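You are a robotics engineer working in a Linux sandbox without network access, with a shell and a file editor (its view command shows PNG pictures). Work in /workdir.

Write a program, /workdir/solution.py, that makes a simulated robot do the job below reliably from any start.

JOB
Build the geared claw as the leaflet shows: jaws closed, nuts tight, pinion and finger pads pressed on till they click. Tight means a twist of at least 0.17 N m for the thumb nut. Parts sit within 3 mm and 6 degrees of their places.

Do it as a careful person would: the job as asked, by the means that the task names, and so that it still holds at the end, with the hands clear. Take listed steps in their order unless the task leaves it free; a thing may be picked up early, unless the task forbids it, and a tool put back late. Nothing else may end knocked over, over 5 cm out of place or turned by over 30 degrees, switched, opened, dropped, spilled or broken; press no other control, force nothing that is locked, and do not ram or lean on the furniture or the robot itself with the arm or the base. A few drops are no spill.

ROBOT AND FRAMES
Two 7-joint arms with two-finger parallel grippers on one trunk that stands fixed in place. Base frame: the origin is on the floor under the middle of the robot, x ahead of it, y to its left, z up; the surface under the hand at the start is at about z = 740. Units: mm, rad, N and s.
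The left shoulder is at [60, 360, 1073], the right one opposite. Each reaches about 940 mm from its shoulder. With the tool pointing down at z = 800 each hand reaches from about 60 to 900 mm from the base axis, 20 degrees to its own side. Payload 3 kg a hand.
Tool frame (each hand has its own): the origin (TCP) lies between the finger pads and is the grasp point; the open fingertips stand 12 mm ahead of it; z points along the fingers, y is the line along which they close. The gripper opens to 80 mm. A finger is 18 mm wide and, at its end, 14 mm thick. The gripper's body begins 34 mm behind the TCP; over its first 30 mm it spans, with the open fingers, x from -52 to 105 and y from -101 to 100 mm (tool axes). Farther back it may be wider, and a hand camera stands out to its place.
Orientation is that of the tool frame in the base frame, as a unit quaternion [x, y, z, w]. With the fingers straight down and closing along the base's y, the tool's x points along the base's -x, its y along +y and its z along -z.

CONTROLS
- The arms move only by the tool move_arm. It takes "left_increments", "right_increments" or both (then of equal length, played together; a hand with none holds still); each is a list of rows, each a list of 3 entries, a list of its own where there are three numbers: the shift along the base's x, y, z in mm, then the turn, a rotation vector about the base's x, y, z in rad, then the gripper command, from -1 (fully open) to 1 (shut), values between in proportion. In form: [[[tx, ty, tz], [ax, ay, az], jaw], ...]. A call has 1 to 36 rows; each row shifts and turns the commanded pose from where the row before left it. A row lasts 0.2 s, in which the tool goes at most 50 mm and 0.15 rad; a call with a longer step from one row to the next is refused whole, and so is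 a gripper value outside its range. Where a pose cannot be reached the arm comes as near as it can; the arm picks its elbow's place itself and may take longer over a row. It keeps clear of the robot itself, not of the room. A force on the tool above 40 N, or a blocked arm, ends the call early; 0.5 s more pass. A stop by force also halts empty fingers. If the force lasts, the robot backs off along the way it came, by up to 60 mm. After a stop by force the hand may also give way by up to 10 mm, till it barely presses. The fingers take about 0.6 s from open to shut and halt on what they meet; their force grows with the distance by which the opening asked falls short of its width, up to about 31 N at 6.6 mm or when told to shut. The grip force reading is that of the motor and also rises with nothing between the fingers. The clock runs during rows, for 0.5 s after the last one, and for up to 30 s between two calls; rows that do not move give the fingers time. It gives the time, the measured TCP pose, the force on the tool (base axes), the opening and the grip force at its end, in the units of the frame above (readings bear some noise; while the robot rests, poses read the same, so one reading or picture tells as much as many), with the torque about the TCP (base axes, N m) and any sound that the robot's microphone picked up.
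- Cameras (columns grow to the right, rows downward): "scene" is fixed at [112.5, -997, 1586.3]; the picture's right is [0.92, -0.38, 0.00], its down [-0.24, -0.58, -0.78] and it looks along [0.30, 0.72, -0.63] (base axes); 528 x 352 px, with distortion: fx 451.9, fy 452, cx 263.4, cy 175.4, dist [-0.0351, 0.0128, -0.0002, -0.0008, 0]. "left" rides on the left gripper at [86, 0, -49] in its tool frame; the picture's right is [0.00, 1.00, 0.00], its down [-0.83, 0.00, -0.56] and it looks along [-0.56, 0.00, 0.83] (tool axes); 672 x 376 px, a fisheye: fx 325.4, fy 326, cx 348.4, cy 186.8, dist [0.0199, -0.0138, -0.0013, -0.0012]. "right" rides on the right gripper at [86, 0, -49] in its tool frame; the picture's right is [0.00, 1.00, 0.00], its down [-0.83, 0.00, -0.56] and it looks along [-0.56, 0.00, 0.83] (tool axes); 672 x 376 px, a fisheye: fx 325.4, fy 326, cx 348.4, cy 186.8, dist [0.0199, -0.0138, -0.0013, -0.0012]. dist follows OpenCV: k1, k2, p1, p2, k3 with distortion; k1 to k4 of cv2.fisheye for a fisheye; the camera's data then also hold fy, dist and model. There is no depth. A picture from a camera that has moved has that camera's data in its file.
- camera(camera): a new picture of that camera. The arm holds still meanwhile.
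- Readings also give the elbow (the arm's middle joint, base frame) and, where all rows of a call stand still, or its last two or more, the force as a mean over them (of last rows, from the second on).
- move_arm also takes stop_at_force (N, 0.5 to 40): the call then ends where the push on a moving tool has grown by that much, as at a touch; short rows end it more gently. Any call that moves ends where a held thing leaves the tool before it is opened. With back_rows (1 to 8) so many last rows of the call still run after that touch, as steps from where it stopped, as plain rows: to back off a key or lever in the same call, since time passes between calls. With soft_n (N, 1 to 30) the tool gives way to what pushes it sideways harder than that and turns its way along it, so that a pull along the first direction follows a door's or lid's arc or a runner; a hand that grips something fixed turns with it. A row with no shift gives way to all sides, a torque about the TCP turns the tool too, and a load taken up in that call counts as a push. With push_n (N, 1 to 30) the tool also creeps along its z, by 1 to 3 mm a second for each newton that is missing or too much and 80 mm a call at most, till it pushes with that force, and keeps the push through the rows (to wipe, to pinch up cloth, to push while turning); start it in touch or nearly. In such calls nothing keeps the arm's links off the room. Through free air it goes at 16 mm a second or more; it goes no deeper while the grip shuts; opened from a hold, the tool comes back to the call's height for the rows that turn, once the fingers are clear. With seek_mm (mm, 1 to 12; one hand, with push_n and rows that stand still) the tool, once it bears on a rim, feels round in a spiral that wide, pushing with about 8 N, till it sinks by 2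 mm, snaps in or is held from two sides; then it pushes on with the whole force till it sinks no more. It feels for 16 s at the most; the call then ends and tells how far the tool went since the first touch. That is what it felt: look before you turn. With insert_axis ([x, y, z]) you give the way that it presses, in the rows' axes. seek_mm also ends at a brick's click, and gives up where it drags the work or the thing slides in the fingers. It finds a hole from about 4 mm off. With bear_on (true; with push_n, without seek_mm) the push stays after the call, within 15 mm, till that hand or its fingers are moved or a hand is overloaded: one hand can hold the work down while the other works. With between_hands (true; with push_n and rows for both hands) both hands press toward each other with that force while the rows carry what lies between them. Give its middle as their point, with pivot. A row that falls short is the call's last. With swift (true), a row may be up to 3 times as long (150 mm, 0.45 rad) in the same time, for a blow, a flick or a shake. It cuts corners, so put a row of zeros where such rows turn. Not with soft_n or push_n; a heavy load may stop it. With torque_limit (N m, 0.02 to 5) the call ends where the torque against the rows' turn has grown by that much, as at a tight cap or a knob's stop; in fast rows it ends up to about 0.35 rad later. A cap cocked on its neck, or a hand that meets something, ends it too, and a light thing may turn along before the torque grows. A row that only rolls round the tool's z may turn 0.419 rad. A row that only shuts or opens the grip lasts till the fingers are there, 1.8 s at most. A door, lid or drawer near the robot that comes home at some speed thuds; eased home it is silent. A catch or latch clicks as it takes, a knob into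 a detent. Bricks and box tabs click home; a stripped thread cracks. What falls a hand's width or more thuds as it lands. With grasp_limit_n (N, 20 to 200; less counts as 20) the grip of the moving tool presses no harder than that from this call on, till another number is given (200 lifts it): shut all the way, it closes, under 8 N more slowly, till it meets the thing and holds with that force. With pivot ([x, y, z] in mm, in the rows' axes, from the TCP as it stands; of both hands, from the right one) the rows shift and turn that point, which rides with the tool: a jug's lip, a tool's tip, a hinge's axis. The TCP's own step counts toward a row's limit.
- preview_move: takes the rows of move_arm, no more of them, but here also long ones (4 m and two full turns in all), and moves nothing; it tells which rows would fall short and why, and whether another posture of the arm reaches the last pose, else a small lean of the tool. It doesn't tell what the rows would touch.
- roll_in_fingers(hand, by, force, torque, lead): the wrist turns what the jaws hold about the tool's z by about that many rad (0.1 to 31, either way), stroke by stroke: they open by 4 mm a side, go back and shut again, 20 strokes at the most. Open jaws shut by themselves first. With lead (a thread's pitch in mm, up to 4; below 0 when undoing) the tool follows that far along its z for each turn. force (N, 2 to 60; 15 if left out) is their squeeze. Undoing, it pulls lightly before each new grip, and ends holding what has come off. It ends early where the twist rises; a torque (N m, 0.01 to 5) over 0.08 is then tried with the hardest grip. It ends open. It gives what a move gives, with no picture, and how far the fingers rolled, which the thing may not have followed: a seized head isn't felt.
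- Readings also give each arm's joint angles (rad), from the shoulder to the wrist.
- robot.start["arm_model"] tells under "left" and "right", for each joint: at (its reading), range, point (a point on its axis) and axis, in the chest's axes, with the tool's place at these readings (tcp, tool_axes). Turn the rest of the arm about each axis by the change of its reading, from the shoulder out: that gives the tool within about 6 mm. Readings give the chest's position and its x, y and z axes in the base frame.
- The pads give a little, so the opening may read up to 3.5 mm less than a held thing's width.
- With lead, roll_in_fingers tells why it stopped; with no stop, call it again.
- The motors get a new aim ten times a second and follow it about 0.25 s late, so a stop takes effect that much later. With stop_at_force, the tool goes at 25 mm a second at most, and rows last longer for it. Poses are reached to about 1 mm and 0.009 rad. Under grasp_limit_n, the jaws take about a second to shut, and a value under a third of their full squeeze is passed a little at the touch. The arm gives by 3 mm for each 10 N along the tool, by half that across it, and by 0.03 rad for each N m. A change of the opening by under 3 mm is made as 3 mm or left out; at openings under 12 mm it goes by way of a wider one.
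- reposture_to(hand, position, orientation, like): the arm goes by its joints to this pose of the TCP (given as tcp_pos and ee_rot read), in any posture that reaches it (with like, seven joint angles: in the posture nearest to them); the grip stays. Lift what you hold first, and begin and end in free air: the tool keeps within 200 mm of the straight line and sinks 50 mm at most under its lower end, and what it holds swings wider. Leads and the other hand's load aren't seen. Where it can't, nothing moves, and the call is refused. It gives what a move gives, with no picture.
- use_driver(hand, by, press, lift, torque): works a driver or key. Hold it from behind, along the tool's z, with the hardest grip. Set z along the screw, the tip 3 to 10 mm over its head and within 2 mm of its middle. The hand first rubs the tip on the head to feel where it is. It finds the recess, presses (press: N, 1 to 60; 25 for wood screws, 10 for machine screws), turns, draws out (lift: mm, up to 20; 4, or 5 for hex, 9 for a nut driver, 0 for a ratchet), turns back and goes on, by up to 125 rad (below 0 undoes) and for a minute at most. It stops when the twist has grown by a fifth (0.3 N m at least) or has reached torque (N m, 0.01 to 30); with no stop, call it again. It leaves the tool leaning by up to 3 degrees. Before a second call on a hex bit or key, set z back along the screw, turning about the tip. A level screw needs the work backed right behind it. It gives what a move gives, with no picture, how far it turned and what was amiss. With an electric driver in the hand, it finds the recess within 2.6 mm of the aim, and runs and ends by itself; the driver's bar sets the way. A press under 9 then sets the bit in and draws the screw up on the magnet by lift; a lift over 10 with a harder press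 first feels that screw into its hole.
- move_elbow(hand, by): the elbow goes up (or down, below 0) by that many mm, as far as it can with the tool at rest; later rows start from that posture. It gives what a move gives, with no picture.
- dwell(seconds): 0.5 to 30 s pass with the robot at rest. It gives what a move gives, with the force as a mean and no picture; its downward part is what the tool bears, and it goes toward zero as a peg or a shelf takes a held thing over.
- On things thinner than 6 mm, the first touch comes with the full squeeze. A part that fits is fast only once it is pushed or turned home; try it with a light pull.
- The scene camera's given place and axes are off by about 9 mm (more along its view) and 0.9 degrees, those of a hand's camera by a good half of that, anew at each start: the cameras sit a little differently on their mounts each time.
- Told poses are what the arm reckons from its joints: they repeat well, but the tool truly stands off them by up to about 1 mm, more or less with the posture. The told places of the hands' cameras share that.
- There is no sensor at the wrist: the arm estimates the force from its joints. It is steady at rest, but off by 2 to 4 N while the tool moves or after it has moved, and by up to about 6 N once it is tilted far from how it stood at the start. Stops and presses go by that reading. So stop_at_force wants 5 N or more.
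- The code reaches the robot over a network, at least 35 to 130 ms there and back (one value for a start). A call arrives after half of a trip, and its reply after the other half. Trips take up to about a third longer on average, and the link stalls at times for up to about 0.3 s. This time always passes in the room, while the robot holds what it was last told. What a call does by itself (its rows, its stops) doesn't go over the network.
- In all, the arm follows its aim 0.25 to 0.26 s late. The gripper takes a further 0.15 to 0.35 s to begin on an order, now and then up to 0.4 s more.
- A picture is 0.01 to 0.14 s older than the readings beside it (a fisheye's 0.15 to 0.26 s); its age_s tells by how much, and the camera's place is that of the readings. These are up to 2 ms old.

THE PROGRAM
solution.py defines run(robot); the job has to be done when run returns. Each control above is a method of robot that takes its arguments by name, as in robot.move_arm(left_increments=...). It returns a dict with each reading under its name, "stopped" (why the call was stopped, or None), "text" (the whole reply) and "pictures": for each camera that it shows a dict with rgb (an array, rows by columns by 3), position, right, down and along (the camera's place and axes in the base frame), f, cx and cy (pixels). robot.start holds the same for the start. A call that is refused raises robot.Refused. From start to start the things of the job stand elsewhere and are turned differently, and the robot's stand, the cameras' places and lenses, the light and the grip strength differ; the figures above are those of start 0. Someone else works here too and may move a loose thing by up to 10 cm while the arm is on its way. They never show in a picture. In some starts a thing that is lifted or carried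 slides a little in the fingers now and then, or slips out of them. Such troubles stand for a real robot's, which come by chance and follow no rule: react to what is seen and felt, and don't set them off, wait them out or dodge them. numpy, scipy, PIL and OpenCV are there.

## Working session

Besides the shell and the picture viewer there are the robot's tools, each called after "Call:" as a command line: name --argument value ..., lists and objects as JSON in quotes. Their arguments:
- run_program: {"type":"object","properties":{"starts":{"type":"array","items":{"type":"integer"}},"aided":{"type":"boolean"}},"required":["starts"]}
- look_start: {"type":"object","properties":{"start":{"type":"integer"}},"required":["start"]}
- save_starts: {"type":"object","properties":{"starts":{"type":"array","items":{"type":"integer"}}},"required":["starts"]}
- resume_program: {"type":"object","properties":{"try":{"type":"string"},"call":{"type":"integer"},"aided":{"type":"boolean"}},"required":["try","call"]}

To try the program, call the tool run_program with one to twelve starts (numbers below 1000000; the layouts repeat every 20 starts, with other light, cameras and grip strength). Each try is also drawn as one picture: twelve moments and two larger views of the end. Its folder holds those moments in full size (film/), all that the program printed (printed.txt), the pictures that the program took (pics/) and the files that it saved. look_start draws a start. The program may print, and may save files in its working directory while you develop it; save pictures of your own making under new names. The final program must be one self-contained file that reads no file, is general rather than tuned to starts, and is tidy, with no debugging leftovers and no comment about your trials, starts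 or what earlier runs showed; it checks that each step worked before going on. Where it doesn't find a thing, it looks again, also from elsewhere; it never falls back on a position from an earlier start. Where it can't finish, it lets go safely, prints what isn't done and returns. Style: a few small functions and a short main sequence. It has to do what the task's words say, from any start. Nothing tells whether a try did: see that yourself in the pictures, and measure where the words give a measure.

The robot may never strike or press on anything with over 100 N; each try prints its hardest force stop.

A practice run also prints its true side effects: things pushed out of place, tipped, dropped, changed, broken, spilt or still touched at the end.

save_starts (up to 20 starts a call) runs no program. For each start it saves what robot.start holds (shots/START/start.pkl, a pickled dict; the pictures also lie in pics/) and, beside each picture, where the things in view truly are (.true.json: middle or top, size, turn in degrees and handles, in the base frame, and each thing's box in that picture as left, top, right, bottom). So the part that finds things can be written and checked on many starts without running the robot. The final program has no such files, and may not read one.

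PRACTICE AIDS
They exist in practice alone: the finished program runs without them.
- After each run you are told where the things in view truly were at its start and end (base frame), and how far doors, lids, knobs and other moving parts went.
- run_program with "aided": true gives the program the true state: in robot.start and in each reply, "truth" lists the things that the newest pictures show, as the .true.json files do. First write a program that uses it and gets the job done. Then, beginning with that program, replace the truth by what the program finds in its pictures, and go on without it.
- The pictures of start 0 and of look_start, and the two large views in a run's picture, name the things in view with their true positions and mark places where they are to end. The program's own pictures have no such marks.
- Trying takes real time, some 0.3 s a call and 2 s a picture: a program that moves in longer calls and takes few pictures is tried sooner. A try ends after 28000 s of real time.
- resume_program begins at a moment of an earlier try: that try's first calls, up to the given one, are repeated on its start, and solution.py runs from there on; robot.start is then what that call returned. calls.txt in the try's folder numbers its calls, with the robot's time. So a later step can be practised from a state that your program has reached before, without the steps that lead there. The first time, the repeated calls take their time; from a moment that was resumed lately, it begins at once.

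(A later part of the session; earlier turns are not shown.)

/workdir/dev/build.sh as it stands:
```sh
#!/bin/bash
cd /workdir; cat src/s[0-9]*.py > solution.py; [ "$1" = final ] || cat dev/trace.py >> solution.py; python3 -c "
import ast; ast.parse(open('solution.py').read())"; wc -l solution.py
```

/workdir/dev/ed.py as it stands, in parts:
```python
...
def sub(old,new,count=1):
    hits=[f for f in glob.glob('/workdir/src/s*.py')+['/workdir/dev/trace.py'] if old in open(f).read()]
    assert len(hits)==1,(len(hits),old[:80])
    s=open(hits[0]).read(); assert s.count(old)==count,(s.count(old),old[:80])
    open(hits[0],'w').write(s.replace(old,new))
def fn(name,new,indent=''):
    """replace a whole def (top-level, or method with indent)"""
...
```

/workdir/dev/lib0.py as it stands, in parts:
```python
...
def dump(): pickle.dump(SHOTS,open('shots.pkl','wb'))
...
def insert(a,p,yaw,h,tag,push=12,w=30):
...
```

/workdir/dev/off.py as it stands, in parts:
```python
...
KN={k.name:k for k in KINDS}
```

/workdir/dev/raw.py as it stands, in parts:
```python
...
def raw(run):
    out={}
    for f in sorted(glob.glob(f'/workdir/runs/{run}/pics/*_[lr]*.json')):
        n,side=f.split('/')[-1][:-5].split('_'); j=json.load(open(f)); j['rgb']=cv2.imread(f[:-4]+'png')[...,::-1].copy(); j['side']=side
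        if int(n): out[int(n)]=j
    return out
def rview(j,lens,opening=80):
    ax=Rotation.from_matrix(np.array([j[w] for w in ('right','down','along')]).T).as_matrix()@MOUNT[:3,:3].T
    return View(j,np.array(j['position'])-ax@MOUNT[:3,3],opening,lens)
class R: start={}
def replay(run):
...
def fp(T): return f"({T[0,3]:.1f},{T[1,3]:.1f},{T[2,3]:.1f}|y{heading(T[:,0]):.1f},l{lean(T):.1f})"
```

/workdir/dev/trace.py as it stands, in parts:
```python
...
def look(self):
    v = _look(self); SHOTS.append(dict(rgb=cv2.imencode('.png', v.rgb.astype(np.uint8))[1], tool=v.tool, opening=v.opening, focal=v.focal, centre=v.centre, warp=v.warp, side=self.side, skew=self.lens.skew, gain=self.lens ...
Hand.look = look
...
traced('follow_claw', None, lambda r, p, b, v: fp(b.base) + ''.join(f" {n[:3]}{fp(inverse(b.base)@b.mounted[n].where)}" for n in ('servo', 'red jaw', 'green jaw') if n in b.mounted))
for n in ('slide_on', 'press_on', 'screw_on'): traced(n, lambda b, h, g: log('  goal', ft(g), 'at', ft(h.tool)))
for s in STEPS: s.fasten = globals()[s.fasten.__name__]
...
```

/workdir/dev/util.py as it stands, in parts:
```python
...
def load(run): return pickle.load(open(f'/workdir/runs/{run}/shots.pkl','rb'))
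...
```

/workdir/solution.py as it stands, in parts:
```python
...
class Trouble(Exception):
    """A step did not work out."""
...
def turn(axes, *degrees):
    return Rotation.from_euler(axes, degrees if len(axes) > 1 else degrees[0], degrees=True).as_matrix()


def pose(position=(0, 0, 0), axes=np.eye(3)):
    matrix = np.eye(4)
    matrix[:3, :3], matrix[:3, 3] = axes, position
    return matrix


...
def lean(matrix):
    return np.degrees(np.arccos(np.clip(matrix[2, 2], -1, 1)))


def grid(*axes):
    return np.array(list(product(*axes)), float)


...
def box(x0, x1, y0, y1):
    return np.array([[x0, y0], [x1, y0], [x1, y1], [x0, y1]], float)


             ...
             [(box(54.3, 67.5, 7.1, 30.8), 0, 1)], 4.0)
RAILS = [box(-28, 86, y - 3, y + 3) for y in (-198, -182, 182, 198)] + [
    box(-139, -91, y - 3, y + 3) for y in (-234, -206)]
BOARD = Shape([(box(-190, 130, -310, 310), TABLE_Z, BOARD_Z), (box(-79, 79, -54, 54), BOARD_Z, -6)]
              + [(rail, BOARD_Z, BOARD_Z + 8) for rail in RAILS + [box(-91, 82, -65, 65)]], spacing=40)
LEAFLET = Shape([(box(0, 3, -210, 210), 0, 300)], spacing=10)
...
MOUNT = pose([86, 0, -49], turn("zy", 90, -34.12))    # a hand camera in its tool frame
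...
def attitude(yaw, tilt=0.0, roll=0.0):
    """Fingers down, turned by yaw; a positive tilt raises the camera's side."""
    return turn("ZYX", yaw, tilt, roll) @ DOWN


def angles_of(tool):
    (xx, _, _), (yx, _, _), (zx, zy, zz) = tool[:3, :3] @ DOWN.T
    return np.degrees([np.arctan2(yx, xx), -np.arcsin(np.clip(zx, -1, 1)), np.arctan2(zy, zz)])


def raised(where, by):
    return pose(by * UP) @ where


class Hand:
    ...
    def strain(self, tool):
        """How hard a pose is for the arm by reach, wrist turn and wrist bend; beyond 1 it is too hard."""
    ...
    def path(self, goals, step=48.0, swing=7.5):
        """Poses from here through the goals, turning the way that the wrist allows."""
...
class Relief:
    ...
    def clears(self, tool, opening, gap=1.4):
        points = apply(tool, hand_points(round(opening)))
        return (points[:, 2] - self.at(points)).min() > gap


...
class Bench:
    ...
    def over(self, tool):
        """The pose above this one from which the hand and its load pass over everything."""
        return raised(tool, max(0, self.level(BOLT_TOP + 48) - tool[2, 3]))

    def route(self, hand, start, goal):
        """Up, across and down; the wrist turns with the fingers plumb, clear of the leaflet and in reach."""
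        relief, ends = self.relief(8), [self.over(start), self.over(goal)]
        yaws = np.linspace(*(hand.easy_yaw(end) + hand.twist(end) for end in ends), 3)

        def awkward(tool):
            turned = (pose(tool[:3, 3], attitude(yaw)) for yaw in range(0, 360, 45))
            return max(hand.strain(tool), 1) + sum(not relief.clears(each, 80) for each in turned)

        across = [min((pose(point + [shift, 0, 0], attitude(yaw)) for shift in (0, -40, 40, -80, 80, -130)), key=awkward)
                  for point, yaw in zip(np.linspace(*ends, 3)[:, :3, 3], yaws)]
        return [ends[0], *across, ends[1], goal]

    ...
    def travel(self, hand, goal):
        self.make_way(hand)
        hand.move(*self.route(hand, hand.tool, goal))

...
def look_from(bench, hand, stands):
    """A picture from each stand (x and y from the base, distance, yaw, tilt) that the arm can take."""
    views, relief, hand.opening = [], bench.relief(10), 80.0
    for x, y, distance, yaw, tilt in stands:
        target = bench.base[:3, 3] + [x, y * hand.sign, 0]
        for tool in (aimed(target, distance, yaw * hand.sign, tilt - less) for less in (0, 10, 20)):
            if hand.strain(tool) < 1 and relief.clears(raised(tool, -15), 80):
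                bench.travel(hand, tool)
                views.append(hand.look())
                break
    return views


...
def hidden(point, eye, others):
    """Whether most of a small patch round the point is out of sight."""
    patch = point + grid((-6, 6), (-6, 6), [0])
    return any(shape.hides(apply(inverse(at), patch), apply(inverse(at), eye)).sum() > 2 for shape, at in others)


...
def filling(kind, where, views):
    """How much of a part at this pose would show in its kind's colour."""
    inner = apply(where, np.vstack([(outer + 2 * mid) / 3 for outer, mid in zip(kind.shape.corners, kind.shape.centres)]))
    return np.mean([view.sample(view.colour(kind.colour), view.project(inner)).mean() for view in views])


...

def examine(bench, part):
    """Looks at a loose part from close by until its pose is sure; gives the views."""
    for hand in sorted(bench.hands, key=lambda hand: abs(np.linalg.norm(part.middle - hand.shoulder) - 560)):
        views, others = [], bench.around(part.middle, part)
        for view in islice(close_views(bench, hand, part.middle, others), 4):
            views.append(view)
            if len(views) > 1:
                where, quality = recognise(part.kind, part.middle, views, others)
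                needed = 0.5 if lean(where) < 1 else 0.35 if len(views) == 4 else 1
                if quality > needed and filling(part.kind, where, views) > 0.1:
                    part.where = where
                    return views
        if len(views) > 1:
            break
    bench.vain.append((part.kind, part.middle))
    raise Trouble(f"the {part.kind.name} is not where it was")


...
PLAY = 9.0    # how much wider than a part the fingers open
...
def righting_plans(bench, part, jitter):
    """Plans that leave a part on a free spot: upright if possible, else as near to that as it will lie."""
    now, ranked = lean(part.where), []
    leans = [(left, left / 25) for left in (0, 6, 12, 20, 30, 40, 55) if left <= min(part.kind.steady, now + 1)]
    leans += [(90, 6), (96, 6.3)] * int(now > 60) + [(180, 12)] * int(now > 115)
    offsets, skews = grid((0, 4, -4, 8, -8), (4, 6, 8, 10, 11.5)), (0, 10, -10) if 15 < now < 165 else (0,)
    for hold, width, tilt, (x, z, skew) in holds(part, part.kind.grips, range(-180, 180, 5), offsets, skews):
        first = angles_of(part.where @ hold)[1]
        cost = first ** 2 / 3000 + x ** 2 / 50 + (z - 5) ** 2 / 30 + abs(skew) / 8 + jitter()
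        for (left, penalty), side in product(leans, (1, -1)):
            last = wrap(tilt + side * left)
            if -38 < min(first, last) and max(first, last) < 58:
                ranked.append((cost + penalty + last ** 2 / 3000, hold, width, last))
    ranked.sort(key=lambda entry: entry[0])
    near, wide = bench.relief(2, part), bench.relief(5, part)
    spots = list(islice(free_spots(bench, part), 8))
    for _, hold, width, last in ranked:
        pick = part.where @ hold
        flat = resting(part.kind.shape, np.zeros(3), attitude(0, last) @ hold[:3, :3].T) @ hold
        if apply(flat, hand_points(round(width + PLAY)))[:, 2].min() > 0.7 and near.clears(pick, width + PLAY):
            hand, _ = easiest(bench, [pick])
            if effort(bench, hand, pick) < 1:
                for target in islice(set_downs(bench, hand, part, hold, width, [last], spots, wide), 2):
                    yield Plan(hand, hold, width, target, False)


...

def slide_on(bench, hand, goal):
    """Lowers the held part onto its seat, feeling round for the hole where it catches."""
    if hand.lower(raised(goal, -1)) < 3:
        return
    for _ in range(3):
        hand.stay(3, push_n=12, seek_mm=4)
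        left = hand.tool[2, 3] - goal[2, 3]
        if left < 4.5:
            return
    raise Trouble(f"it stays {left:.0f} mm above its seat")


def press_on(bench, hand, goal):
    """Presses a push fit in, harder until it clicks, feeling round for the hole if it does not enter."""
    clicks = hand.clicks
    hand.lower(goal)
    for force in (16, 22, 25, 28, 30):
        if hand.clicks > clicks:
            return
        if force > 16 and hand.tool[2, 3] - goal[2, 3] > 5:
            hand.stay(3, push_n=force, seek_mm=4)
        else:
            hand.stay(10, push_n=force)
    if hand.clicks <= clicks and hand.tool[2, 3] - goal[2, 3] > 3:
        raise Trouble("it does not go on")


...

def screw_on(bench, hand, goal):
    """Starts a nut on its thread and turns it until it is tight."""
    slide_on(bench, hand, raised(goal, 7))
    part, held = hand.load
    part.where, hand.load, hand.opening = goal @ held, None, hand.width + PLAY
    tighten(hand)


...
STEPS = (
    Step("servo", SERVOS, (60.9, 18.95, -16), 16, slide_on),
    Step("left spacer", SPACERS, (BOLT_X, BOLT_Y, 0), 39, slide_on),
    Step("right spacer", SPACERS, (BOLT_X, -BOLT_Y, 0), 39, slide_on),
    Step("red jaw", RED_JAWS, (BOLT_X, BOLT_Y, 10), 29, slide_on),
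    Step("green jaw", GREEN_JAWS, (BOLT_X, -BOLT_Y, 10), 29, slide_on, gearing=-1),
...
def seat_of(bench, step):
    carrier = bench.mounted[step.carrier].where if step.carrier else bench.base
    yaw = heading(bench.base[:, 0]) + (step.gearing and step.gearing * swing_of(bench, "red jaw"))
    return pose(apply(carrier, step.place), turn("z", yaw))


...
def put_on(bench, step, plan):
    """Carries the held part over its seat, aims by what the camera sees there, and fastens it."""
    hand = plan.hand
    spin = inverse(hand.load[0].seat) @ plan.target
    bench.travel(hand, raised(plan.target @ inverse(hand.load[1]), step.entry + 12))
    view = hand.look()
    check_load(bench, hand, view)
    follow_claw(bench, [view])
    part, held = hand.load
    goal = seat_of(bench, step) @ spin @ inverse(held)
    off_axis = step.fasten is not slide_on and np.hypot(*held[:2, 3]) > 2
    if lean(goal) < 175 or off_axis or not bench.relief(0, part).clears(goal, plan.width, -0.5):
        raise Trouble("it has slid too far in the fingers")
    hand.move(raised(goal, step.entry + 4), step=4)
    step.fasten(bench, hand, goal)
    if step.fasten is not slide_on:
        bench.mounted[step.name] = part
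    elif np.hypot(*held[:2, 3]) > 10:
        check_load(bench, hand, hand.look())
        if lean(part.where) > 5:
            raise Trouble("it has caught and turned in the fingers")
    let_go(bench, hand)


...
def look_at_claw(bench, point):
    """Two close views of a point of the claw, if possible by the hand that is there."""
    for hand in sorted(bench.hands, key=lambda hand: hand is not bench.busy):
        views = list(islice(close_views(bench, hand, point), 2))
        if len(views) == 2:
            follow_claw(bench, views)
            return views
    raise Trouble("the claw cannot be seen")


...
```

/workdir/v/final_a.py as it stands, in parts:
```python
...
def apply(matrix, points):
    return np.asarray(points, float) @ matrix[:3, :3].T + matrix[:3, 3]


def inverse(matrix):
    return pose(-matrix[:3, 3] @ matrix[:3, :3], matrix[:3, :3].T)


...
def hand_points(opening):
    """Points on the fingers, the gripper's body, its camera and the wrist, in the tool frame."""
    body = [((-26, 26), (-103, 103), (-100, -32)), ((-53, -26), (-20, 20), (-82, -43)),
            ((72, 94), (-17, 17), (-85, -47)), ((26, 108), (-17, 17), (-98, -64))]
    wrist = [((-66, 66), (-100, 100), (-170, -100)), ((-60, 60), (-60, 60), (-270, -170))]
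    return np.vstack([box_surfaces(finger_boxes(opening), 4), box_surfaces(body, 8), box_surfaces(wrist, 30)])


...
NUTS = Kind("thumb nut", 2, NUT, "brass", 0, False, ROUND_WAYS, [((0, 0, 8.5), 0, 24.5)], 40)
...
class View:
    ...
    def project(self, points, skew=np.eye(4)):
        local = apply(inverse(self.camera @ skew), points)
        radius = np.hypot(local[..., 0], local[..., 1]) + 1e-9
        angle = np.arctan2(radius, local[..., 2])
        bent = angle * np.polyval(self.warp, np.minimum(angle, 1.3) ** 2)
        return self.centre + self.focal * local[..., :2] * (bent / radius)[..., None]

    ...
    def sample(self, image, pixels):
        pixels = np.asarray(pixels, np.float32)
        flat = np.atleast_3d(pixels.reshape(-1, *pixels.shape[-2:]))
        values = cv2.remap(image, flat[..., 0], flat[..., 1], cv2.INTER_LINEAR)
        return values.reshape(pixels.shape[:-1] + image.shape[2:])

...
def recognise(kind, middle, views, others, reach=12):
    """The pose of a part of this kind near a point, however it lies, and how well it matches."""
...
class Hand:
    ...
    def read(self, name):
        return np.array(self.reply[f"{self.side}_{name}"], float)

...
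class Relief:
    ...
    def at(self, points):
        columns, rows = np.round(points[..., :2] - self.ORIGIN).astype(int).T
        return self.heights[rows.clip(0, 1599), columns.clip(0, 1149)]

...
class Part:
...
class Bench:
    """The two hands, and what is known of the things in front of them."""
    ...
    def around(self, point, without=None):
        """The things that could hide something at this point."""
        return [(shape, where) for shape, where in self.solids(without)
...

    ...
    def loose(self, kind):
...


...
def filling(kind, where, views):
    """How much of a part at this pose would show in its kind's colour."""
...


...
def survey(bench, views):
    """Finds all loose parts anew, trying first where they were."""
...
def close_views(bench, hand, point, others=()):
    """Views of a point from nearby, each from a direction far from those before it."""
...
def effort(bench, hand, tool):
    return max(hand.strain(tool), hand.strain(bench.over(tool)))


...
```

View /workdir/v/a.png

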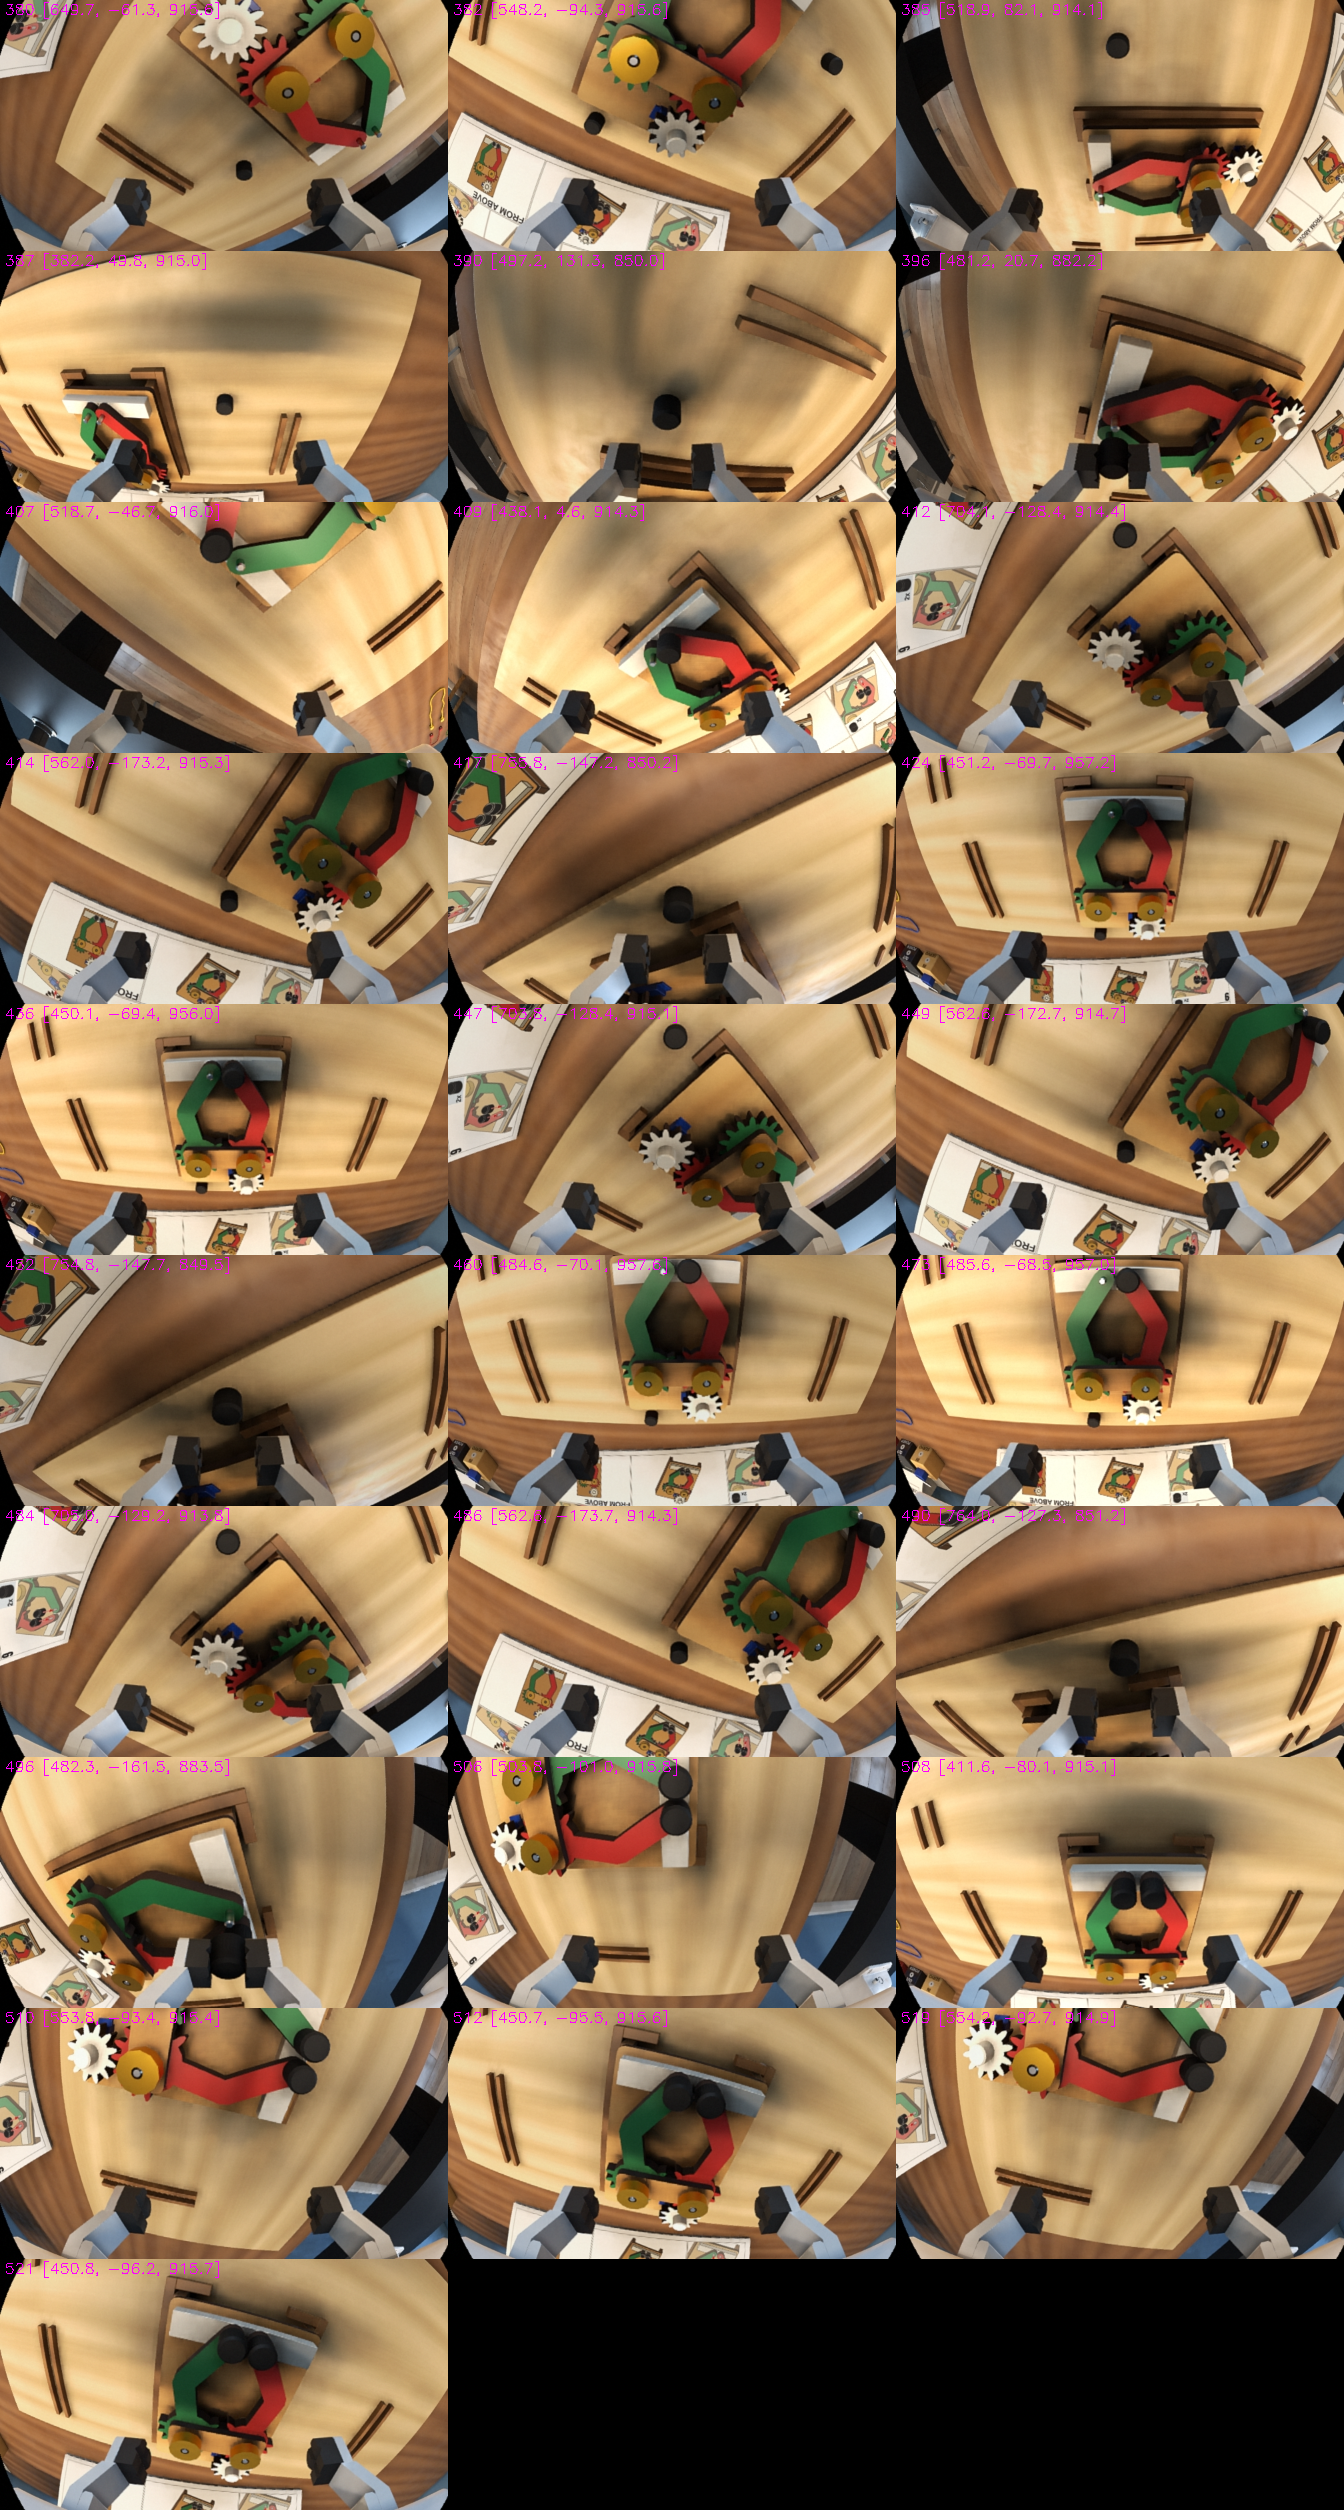

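```bash
cd /workdir && cat > /tmp/a.py <<'E'
exec(open('/workdir/dev/raw.py').read())
b,P,H,views=replay('021_start111')
pickle.dump((b.base,b.leaflet,None,{s:(h.lens.skew,h.lens.gain) for s,h in H.items()}),open('/tmp/b111.pkl','wb'))
print(fp(b.base))
ims=[]
for n,z in ((412,-16),(447,-16),(490,-16),(490,-10)):
    v=rview(P[n],H[P[n]['side']].lens)
    xs=np.arange(130,40,-0.2); ys=np.arange(75,-75,-0.25)
    G=np.stack(np.broadcast_arrays(xs[:,None],ys[None,:],np.full((1,1),float(z))),-1)
    im=np.clip(v.sample(v.rgb,v.project(apply(b.base,G)))*1.5,0,255).astype(np.uint8)
    for x in range(50,130,10): r=int((130-x)/.2); im[r,::4]=(0,255,255); cv2.putText(im,str(x),(0,r-2),0,.4,(0,255,255))
    for y in range(-70,71,10): c=int((75-y)/.25); im[::4,c]=(0,255,255); cv2.putText(im,str(y),(c,440),0,.35,(0,255,255))
    ims.append(im); print(n,apply(inverse(b.base),v.eye))
sheet(ims,2,'/workdir/v/a.png')
E
python3 /tmp/a.py
```

```text
(570.1,-70.0,778.2|y0.1,l0.0)
412 [128.95 -57.12 141.15]
447 [128.67 -57.1  141.87]
490 [188.67 -58.77  77.91]
490 [188.67 -58.77  77.91]
```

View /workdir/v/a.png

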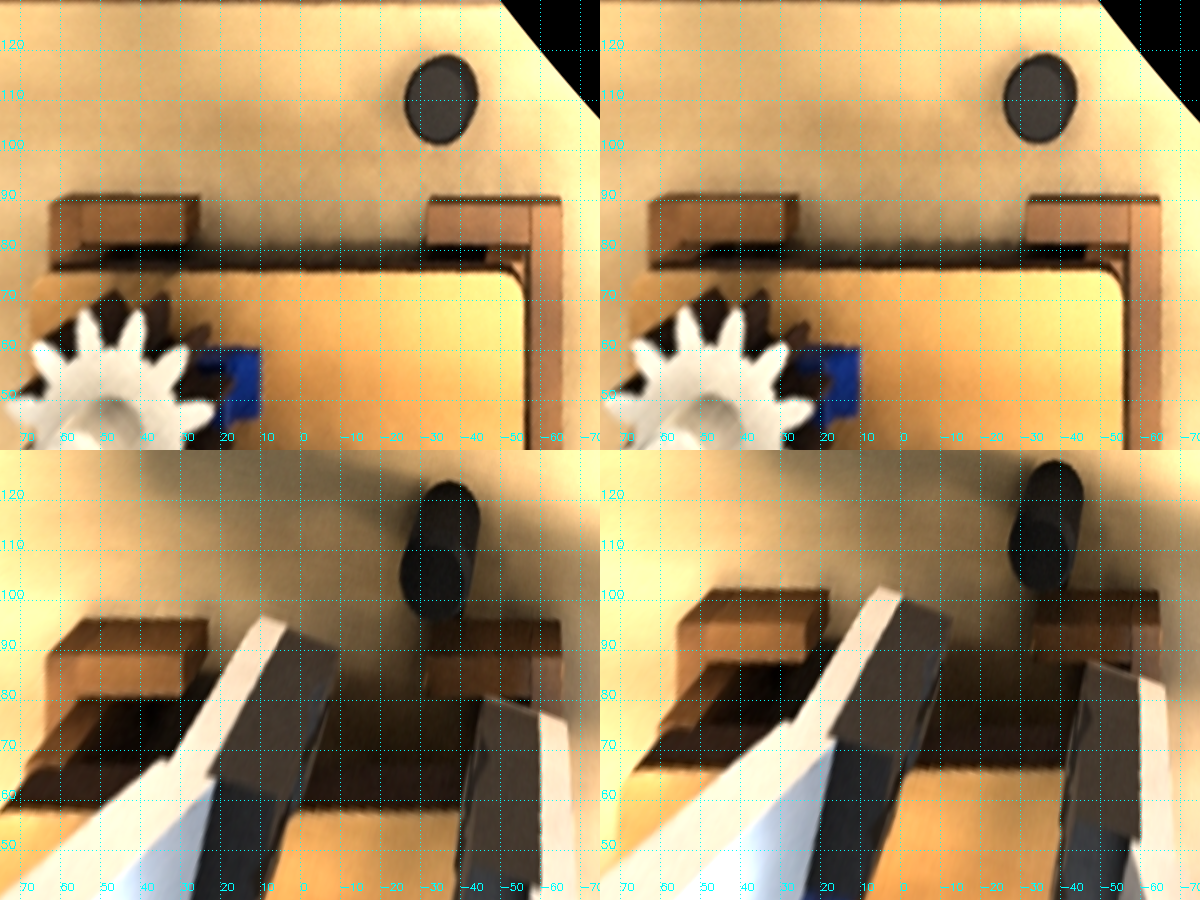

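```bash
cd /workdir && cat > /tmp/a.py <<'E'
exec(open('/workdir/dev/raw.py').read())
P=raw('021_start112'); ns=sorted(P)
print([(n,P[n]['side'][0],int(P[n]['position'][2])) for n in ns if 220<n<400])
b,P,H,views=replay('021_start112')
print(fp(b.base),fp(b.leaflet)); survey(b,views)
for p in b.parts: print(p.kind.name,fp(p.where))
pickle.dump((b.base,b.leaflet,[(p.kind.name,p.where) for p in b.parts],{s:(h.lens.skew,h.lens.gain) for s,h in H.items()}),open('/tmp/b112.pkl','wb'))
E
python3 /tmp/a.py
```

```text
[(223, 'r', 893), (235, 'r', 914), (237, 'r', 914), (239, 'r', 914), (241, 'r', 914), (243, 'r', 913), (248, 'r', 956), (250, 'r', 984), (252, 'r', 1025), (254, 'r', 1070), (256, 'r', 1069), (259, 'l', 955), (262, 'l', 984), (264, 'l', 1026), (266, 'l', 1068), (268, 'l', 1068), (272, 'r', 914), (276, 'r', 914), (278, 'r', 914), (282, 'r', 955), (284, 'r', 985), (287, 'r', 1027), (289, 'r', 1069), (291, 'r', 1068), (294, 'l', 956), (296, 'l', 985), (298, 'l', 1025), (300, 'l', 1068), (302, 'l', 1068), (308, 'r', 955), (310, 'r', 985), (312, 'r', 1026), (314, 'r', 1069), (316, 'r', 1069), (319, 'l', 954), (321, 'l', 984), (323, 'l', 1026), (326, 'l', 1068), (328, 'l', 1068), (334, 'r', 913), (339, 'l', 913), (341, 'l', 914), (343, 'l', 913), (345, 'l', 913), (351, 'l', 792), (361, 'l', 913), (363, 'l', 913), (370, 'r', 853), (376, 'r', 892), (387, 'r', 915), (389, 'r', 915), (391, 'r', 914), (394, 'r', 914), (396, 'r', 914), (398, 'r', 915)]
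(521.4,-69.1,778.5|y0.1,l0.0) (703.4,-117.1,740.5|y-5.3,l27.0)
red jaw (580.2,121.1,763.4|y0.1,l0.0)
green jaw (579.5,-260.4,762.7|y0.1,l0.0)
servo (562.8,47.2,754.6|y148.4,l0.0)
pinion (378.8,-93.5,754.3|y10.7,l0.0)
bridge (404.9,-290.4,762.8|y0.0,l0.0)
thumb nut (593.8,-323.7,754.5|y0.0,l0.0)
spacer (537.9,231.7,756.3|y-0.0,l0.0)
spacer (458.4,168.8,755.7|y-0.0,l0.0)
finger pad (510.7,46.1,754.7|y0.0,l0.0)
finger pad (619.5,66.2,755.1|y0.0,l0.0)
thumb nut (316.6,-287.6,758.9|y0.0,l92.3)
```

```bash
cd /workdir && cat > /tmp/a.py <<'E'
exec(open('/workdir/dev/raw.py').read())
P=raw('021_start112'); b=Bench(R); H={h.side:h for h in b.hands}
b.base,b.leaflet,parts,L=pickle.load(open('/tmp/b112.pkl','rb')); b.board=b.base
for s,h in H.items(): h.lens.skew,h.lens.gain=L[s]
b.parts=[Part(KN[n],w) for n,w in parts]
part=b.loose(NUTS)[1]; w0=part.where
ims=[];lab=[]
for ns in ([239,241,243],[272,276,278],[334],[339,341,343,345]):
  for k in range(1,len(ns)+1):
    vs=[rview(P[n],H[P[n]['side']].lens) for n in ns[:k]]
    if k>1:
        w,q=recognise(NUTS,part.middle,vs,b.around(part.middle,part)); print(ns[:k],fp(w),q,filling(NUTS,w,vs))
    ims.append(cv2.resize(P[ns[k-1]]['rgb'],(448,251))); lab.append(f"{ns[k-1]} {P[ns[k-1]]['position']}")
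sheet(ims,3,'/workdir/v/a.png',lab)
for h in b.hands:
    opts=[]
    b.travel=lambda h,t:None; h.look=lambda:1
    print(h.side,len(list(close_views(b,h,part.middle,b.around(part.middle,part)))))
E
python3 /tmp/a.py; awk '{printf "%s:%s:%s ", $1,int($2),substr($4,1,4)}' runs/021_start112/calls.txt | tr ' ' '\n' | awk -F: '$1>210&&$1<320' | tr '\n' ' '
```

```text
[239, 241] (323.4,-292.4,752.6|y0.8,l89.6) 0.46365562849734043 0.8467275
[239, 241, 243] (306.5,-292.7,752.6|y0.5,l90.3) 0.530496848954014 0.7739093
[272, 276] (306.4,-292.8,753.0|y1.2,l92.2) 0.6103003273595322 0.9526864
[272, 276, 278] (306.4,-292.9,753.2|y1.4,l92.9) 0.6326653213174664 0.93130916
[339, 341] (324.9,-291.9,751.4|y-178.8,l90.0) 0.3584511261592736 0.9329216
[339, 341, 343] (325.0,-291.8,751.7|y-179.0,l90.1) 0.4726478331920266 0.74070334
[339, 341, 343, 345] (325.0,-291.8,751.6|y0.9,l89.7) 0.4715967049616845 0.68266183
right 3
left 56
211:668:came 212:672:move 213:672:came 214:677:move 215:677:came 216:680:move 217:680:came 218:683:move 219:683:came 220:687:move 221:692:move 222:692:came 223:696:move 224:697:came 225:701:move 226:701:came 227:704:move 228:704:came 229:707:move 230:707:came 231:742:move 232:749:move 233:749:came 234:750:move 235:752:repo 236:755:move 237:755:came 238:761:move 239:761:came 240:768:move 241:769:move 242:776:move 243:776:came 244:780:move 245:780:came 246:784:move 247:784:came 248:788:move 249:788:came 250:791:move 251:792:came 252:795:move 253:800:move 254:800:came 255:804:move 256:804:came 257:809:move 258:809:came 259:812:move 260:812:came 261:816:move 262:816:came 263:845:move 264:847:move 265:851:move 266:855:move 267:855:came 268:859:move 269:859:came 270:864:move 271:864:came 272:867:move 273:867:came 274:871:move 275:871:came 276:875:move 277:879:move 278:879:came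 279:884:move 280:884:came 281:889:move 282:889:came 283:892:move 284:892:came 285:896:move 286:896:came 287:927:move 288:930:repo 289:934:move 290:941:move 291:941:came 292:942:move 293:944:repo 294:950:move 295:958:move 296:958:came 297:963:move 298:963:came 299:972:move 300:972:came 301:983:move 302:983:came 303:991:prev 304:991:prev 305:991:prev 306:999:move 307:999:came 308:1000:move 309:1002:move 310:1004:move 311:1006:move 312:1012:move 313:1015:move 314:1017:move 315:1019:move 316:1023:move 317:1023:came 318:1027:move 319:1028:came 
```

View /workdir/v/a.png

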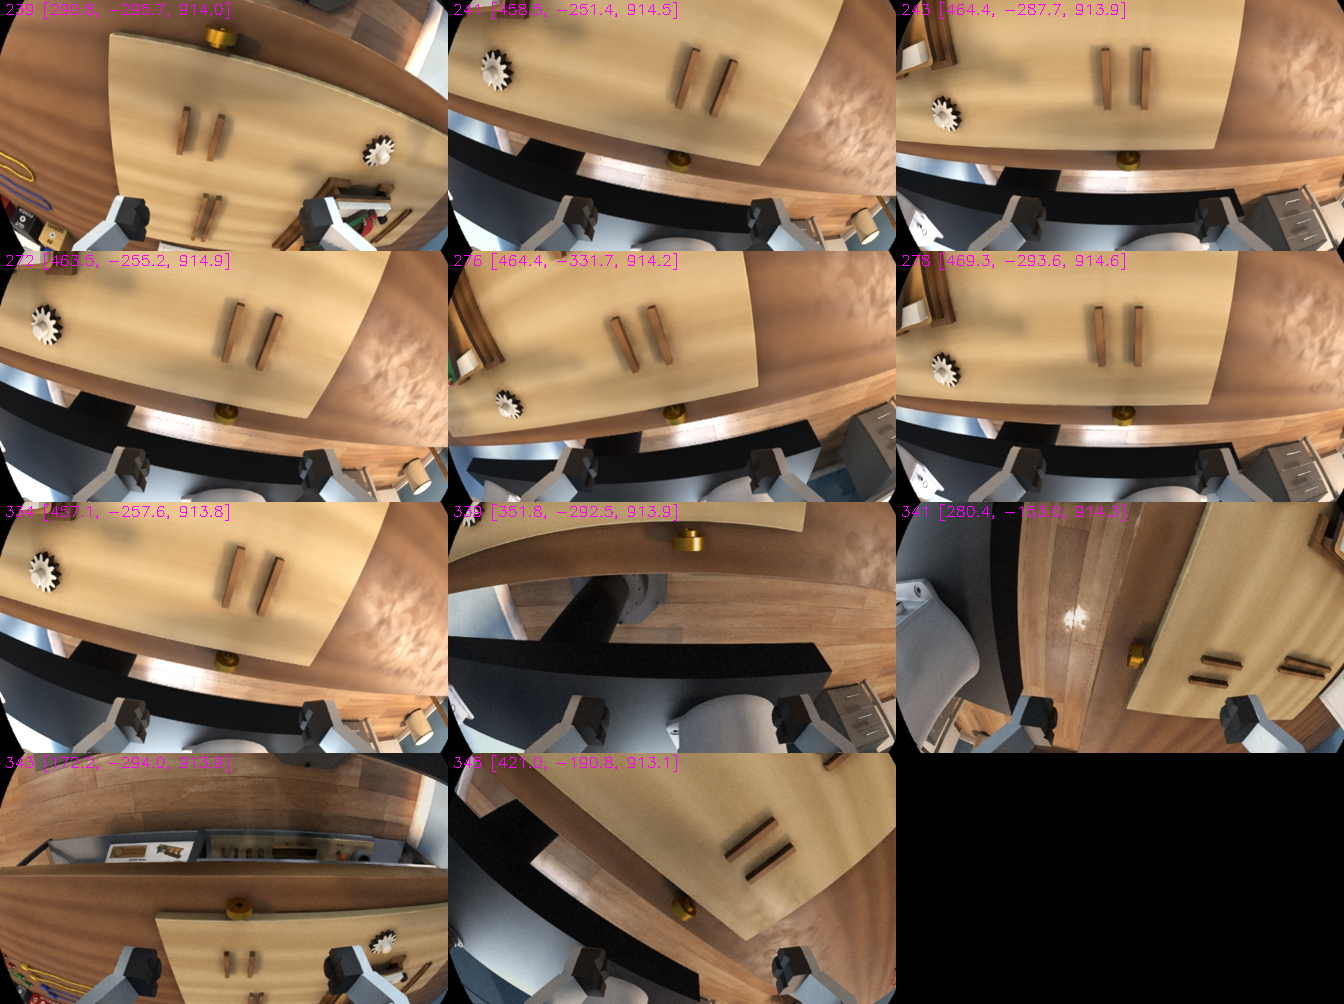

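```bash
cd /workdir && cat dev/ed.py && cat > /tmp/e.py <<'E'
import sys; sys.path.insert(0,'/workdir/dev')
from ed import *
sub('''RAILS = [box(-28, 86, y - 3, y + 3) for y in (-198, -182, 182, 198)] + [
    box(-139, -91, y - 3, y + 3) for y in (-234, -206)]
''','''RAILS = ([box(-28, 86, y - 3, y + 3) for y in (-198, -182, 182, 198)]
         + [box(-139, -91, y - 3, y + 3) for y in (-234, -206)] + [box(-91, 91, y - 18, y + 18) for y in (-47, 47)])
''')
sub('''for rail in RAILS + [box(-91, 82, -65, 65)]], spacing=40)''','''for rail in RAILS], spacing=40)''')
fn('close_views','''def close_stands(bench, hand, point, others=()):
    """Tool poses that show a point from nearby, each from a direction far from those before it."""
    relief, options, stands = bench.relief(8), [], []
    height = bench.over(pose(point))[2, 3] - MOUNT[2, 3] - point[2]
    for yaw, slant in product(range(0, 360, 15), (12, 27, 42)):
        way = turn("z", yaw) @ [-np.tan(np.radians(slant)), 0, 1]
        tool = pose(point + height * way - attitude(yaw) @ MOUNT[:3, 3], attitude(yaw))
        if hand.strain(tool) < 0.98 and relief.clears(tool, 80) and not hidden(point, point + height * way, others):
            options.append((tool, way / np.linalg.norm(way)))
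    apart, strains = np.array([way[2] for _, way in options]), np.array([hand.strain(tool) for tool, _ in options])
    for _ in options:
        tool, taken = options[np.argmax(apart - 0.25 * strains)]
        apart = np.minimum(apart, [np.linalg.norm(way - taken) for _, way in options])
        stands.append(tool)
    return stands


def view_from(bench, hand, tool):
    hand.opening = 80.0
    bench.travel(hand, tool)
    return hand.look()
''')
fn('examine','''def examine(bench, part):
    """Looks at a loose part from close by, with a hand that gets well round it, until its pose is sure."""
    views, others = [], bench.around(part.middle, part)
    hands = sorted(bench.hands, key=lambda hand: abs(np.linalg.norm(part.middle - hand.shoulder) - 560))
    hand, stands = max(((hand, close_stands(bench, hand, part.middle, others)) for hand in hands),
                       key=lambda choice: min(len(choice[1]), 24))
    for tool in stands[:4]:
        views.append(view_from(bench, hand, tool))
        if len(views) > 1:
            where, quality = recognise(part.kind, part.middle, views, others)
            needed = 0.5 if lean(where) < 1 else 0.35 if len(views) == len(stands[:4]) else 1
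            if quality > needed and filling(part.kind, where, views) > 0.1:
                part.where = where
                return views
    bench.vain.append((part.kind, part.middle))
    raise Trouble(f"the {part.kind.name} is not where it was")
''')
sub('''        views = list(islice(close_views(bench, hand, point), 2))
''','''        views = [view_from(bench, hand, tool) for tool in close_stands(bench, hand, point)[:2]]
''')
sub('''    views, relief, hand.opening = [], bench.relief(10), 80.0
''','''    views, relief = [], bench.relief(10)
''')
sub('''                bench.travel(hand, tool)
                views.append(hand.look())
                break
''','''                views.append(view_from(bench, hand, tool))
                break
''')
sub('''    for _, hold, width, last in ranked:
        pick = part.where @ hold
''','''    for gap, (_, hold, width, last) in product((1.4, -0.5), ranked):
        pick = part.where @ hold
''')
sub('''min() > 0.7 and near.clears(pick, width + PLAY):''','''min() > 0.7 and near.clears(pick, width + PLAY, gap):''')
sub('''        across = [min((pose(point + [shift, 0, 0], attitude(yaw)) for shift in (0, -40, 40, -80, 80, -130)), key=awkward)
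                  for point, yaw in zip(np.linspace(*ends, 3)[:, :3, 3], yaws)]
''','''        detours = grid((0, -40, 40, -80, 80, -130), [0], [0])
        across = [min((pose(point + detour, attitude(yaw)) for detour in detours), key=awkward)
                  for point, yaw in zip(np.linspace(*ends, 3)[:, :3, 3], yaws)]
''')
sub('''    inner = apply(where, np.vstack([(outer + 2 * mid) / 3 for outer, mid in zip(kind.shape.corners, kind.shape.centres)]))
''','''    prisms = zip(kind.shape.corners, kind.shape.centres)
    inner = apply(where, np.vstack([(outer + 2 * centre) / 3 for outer, centre in prisms]))
''')
sub('def slide_on(bench, hand, goal):','def slide_on(hand, goal):')
sub('def press_on(bench, hand, goal):','def press_on(hand, goal):')
sub('def screw_on(bench, hand, goal):','def screw_on(hand, goal):')
sub('    slide_on(bench, hand, raised(goal, 7))','    slide_on(hand, raised(goal, 7))')
sub('step.fasten(bench, hand, goal)','step.fasten(hand, goal)')
E
python3 /tmp/e.py && sed -i "s/traced(n, lambda b, h, g: log/traced(n, lambda h, g: log/; s/name == 'close_views'/name == 'view_from'/" dev/trace.py && dev/build.sh final && awk 'length>120' solution.py
cat > /tmp/a.py <<'E'
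exec(open('/workdir/dev/raw.py').read())
b=Bench(R); H={h.side:h for h in b.hands}
b.base,b.leaflet,parts,L=pickle.load(open('/tmp/b110.pkl','rb')); b.board=b.base
b.parts=[Part(KN[n],w) for n,w in parts]
for step in STEPS[:6]:
    p=b.loose(step.kind)[0]; p.where=seat_of(b,step); b.mounted[step.name]=p
part=b.loose(NUTS)[1]; part.seat=seat_of(b,STEPS[6]); w0=part.where.copy(); w0[:3,3]=[678.2,-161,752.7]
L0=b.leaflet.copy()
for dx in (6,2,0,-2,-4,-6):
    o=''
    for dz in (-2,-1.3,-.7,.7):
      b.leaflet=pose([dx,0,0])@L0; part.where=raised(w0,dz)
      ps=list(islice(righting_plans(b,part,lambda:0),1)); o+=f" {[(angles_of(part.where@p.hold).round().tolist()[:2],apply(inverse(p.hold),NUTS.grips[0][0]).round(1).tolist()[::2]) for p in ps]}"
    print(dx,o,flush=True)
E
python3 /tmp/a.py
```

```text
import glob
def sub(old,new,count=1):
    hits=[f for f in glob.glob('/workdir/src/s*.py')+['/workdir/dev/trace.py'] if old in open(f).read()]
    assert len(hits)==1,(len(hits),old[:80])
    s=open(hits[0]).read(); assert s.count(old)==count,(s.count(old),old[:80])
    open(hits[0],'w').write(s.replace(old,new))
def fn(name,new,indent=''):
    """replace a whole def (top-level, or method with indent)"""
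    import re
    pat=re.compile(r'^'+indent+r'def '+name+r'\(.*?(?=^\n*'+(r'(?:    (?:def |@)|\S)' if indent else r'\S')+r'|\Z)',re.S|re.M)
    hits=[f for f in glob.glob('/workdir/src/s*.py') if pat.search(open(f).read())]
    assert len(hits)==1,(len(hits),name)
    s=open(hits[0]).read(); ms=list(pat.finditer(s)); assert len(ms)==1
    m=ms[0]; body=s[m.start():m.end()]; tail=body[len(body.rstrip('\n')):]
    open(hits[0],'w').write(s[:m.start()]+new.strip('\n')+tail+s[m.end():])
1587 solution.py
6  [([-180.0, 30.0], [-8.0, 11.5])] [([0.0, -10.0], [4.0, 11.5])] [([15.0, -10.0], [0.0, 11.5])] [([0.0, -10.0], [0.0, 10.0])]
2  [([0.0, -10.0], [0.0, 11.5])] [([0.0, -10.0], [0.0, 10.0])] [([0.0, -10.0], [0.0, 11.5])] [([0.0, -10.0], [0.0, 10.0])]
0  [([0.0, -10.0], [-4.0, 11.5])] [([0.0, -10.0], [-4.0, 11.5])] [([0.0, -10.0], [-4.0, 11.5])] [([0.0, -10.0], [-4.0, 11.5])]
-2  [([0.0, -10.0], [-4.0, 11.5])] [([0.0, -10.0], [-4.0, 11.5])] [([0.0, -10.0], [-4.0, 11.5])] [([0.0, -10.0], [-4.0, 11.5])]
-4  [] [([0.0, -10.0], [-8.0, 11.5])] [([0.0, -10.0], [-8.0, 11.5])] [([0.0, -10.0], [-8.0, 11.5])]
-6  [] [([0.0, -10.0], [-8.0, 11.5])] [([0.0, -10.0], [-8.0, 11.5])] [([0.0, -10.0], [-8.0, 11.5])]
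```

```bash
cd /workdir && cat > /tmp/a.py <<'E'
exec(open('/workdir/dev/raw.py').read())
b=Bench(R); H={h.side:h for h in b.hands}
b.base,b.leaflet,parts,L=pickle.load(open('/tmp/b110.pkl','rb')); b.board=b.base
b.parts=[Part(KN[n],w) for n,w in parts]
for step in STEPS[:6]:
    p=b.loose(step.kind)[0]; p.where=seat_of(b,step); b.mounted[step.name]=p
part=b.loose(NUTS)[1]; part.seat=seat_of(b,STEPS[6]); part.where[:3,3]=[678.2,-161,752.7]
rel=b.relief(2,part); c=apply(part.where,[0,0,8.5])
for yaw in (0,5,180):
 for tilt in ((-10,-15,-20,-25) if yaw<90 else (15,20,25,30,35,40)):
  for x in (0,-4):
    ax=attitude(yaw,tilt); T=pose(c-ax@[x,0,11.5],ax); pts=hand_points(34); w=apply(T,pts); g=w[:,2]-rel.at(w); i=g.argmin()
    print(yaw,tilt,x,round(float(g[i]),1),pts[i],w[i],[round(effort(b,h,T),2) for h in b.hands])
E
python3 /tmp/a.py
```

```text
0 -10 0 -4.0 [-53.    -6.67 -43.  ] [ 720.93 -167.67  807.08] [np.float64(0.43), np.float64(0.98)]
0 -10 -4 1.6 [ 9. 17. 12.] [ 665.48 -144.    741.45] [np.float64(0.43), np.float64(0.97)]
0 -15 0 -2.7 [-9.   24.25 12.  ] [ 687.02 -136.75  746.05] [np.float64(0.43), np.float64(0.94)]
0 -15 -4 0.5 [ 9. 17. 12.] [ 665.77 -144.    740.35] [np.float64(0.43), np.float64(0.93)]
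0 -20 0 -1.9 [-9.   24.25 12.  ] [ 686.83 -136.75  746.81] [np.float64(0.51), np.float64(0.89)]
0 -20 -4 -0.6 [ 9. 17. 12.] [ 666.16 -144.    739.28] [np.float64(0.52), np.float64(0.88)]
0 -25 0 -1.2 [-9.   24.25 12.  ] [ 686.57 -136.75  747.55] [np.float64(0.68), np.float64(0.86)]
0 -25 -4 -1.6 [ 9. 17. 12.] [ 666.63 -144.    738.25] [np.float64(0.69), np.float64(0.85)]
5 -10 0 -4.0 [-53. -20. -43.] [ 722.51 -177.2   807.08] [np.float64(0.4), np.float64(0.99)]
5 -10 -4 1.6 [ 9. 17. 12.] [ 664.05 -145.17  741.45] [np.float64(0.4), np.float64(0.98)]
5 -15 0 -2.7 [ -9.  -31.5  12. ] [ 689.73 -191.61  746.05] [np.float64(0.4), np.float64(0.95)]
5 -15 -4 0.5 [ 9. 17. 12.] [ 664.34 -145.15  740.35] [np.float64(0.4), np.float64(0.94)]
5 -20 0 -1.9 [ -9.  -31.5  12. ] [ 689.54 -191.63  746.81] [np.float64(0.53), np.float64(0.91)]
5 -20 -4 -0.6 [ 9. 17. 12.] [ 664.72 -145.11  739.28] [np.float64(0.54), np.float64(0.9)]
5 -25 0 0.1 [ 9. 17. 12.] [ 668.8  -144.76  739.94] [np.float64(0.7), np.float64(0.88)]
5 -25 -4 -1.6 [ 9. 17. 12.] [ 665.19 -145.07  738.25] [np.float64(0.71), np.float64(0.87)]
180 15 0 -48.5 [ 94. -17. -47.] [ 753.86 -144.    825.04] [np.float64(0.81), np.float64(0.94)]
180 15 -4 -56.3 [ 94. -17. -47.] [ 757.72 -144.    826.07] [np.float64(0.81), np.float64(0.95)]
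180 20 0 -33.3 [ 94. -17. -47.] [ 746.52 -144.    831.32] [np.float64(0.81), np.float64(0.89)]
180 20 -4 -31.9 [ 94. -17. -47.] [ 750.28 -144.    832.69] [np.float64(0.81), np.float64(0.91)]
180 25 0 -9.8 [ 94. -17. -47.] [ 738.67 -144.    836.95] [np.float64(0.81), np.float64(0.86)]
180 25 -4 -17.0 [ 94. -17. -47.] [ 742.3  -144.    838.64] [np.float64(0.81), np.float64(0.87)]
180 30 0 -0.6 [-9. 17. 12.] [ 670.66 -178.    739.27] [np.float64(0.84), np.float64(0.83)]
180 30 -4 -0.3 [  5.4 -31.5  12. ] [ 686.59 -129.5   748.47] [np.float64(0.83), np.float64(0.84)]
180 35 0 -4.1 [-26.   -63.38 -32.  ] [631.95 -97.62 764.92] [np.float64(1.01), np.float64(0.8)]
180 35 -4 -1.8 [-26.   -63.38 -32.  ] [635.23 -97.62 767.21] [np.float64(1.0), np.float64(0.81)]
180 40 0 -11.8 [ -66.    -71.43 -123.33] [540.97 -89.57 805.06] [np.float64(1.17), np.float64(0.78)]
180 40 -4 -9.2 [ -66.    -71.43 -123.33] [544.04 -89.57 807.64] [np.float64(1.16), np.float64(0.79)]
```

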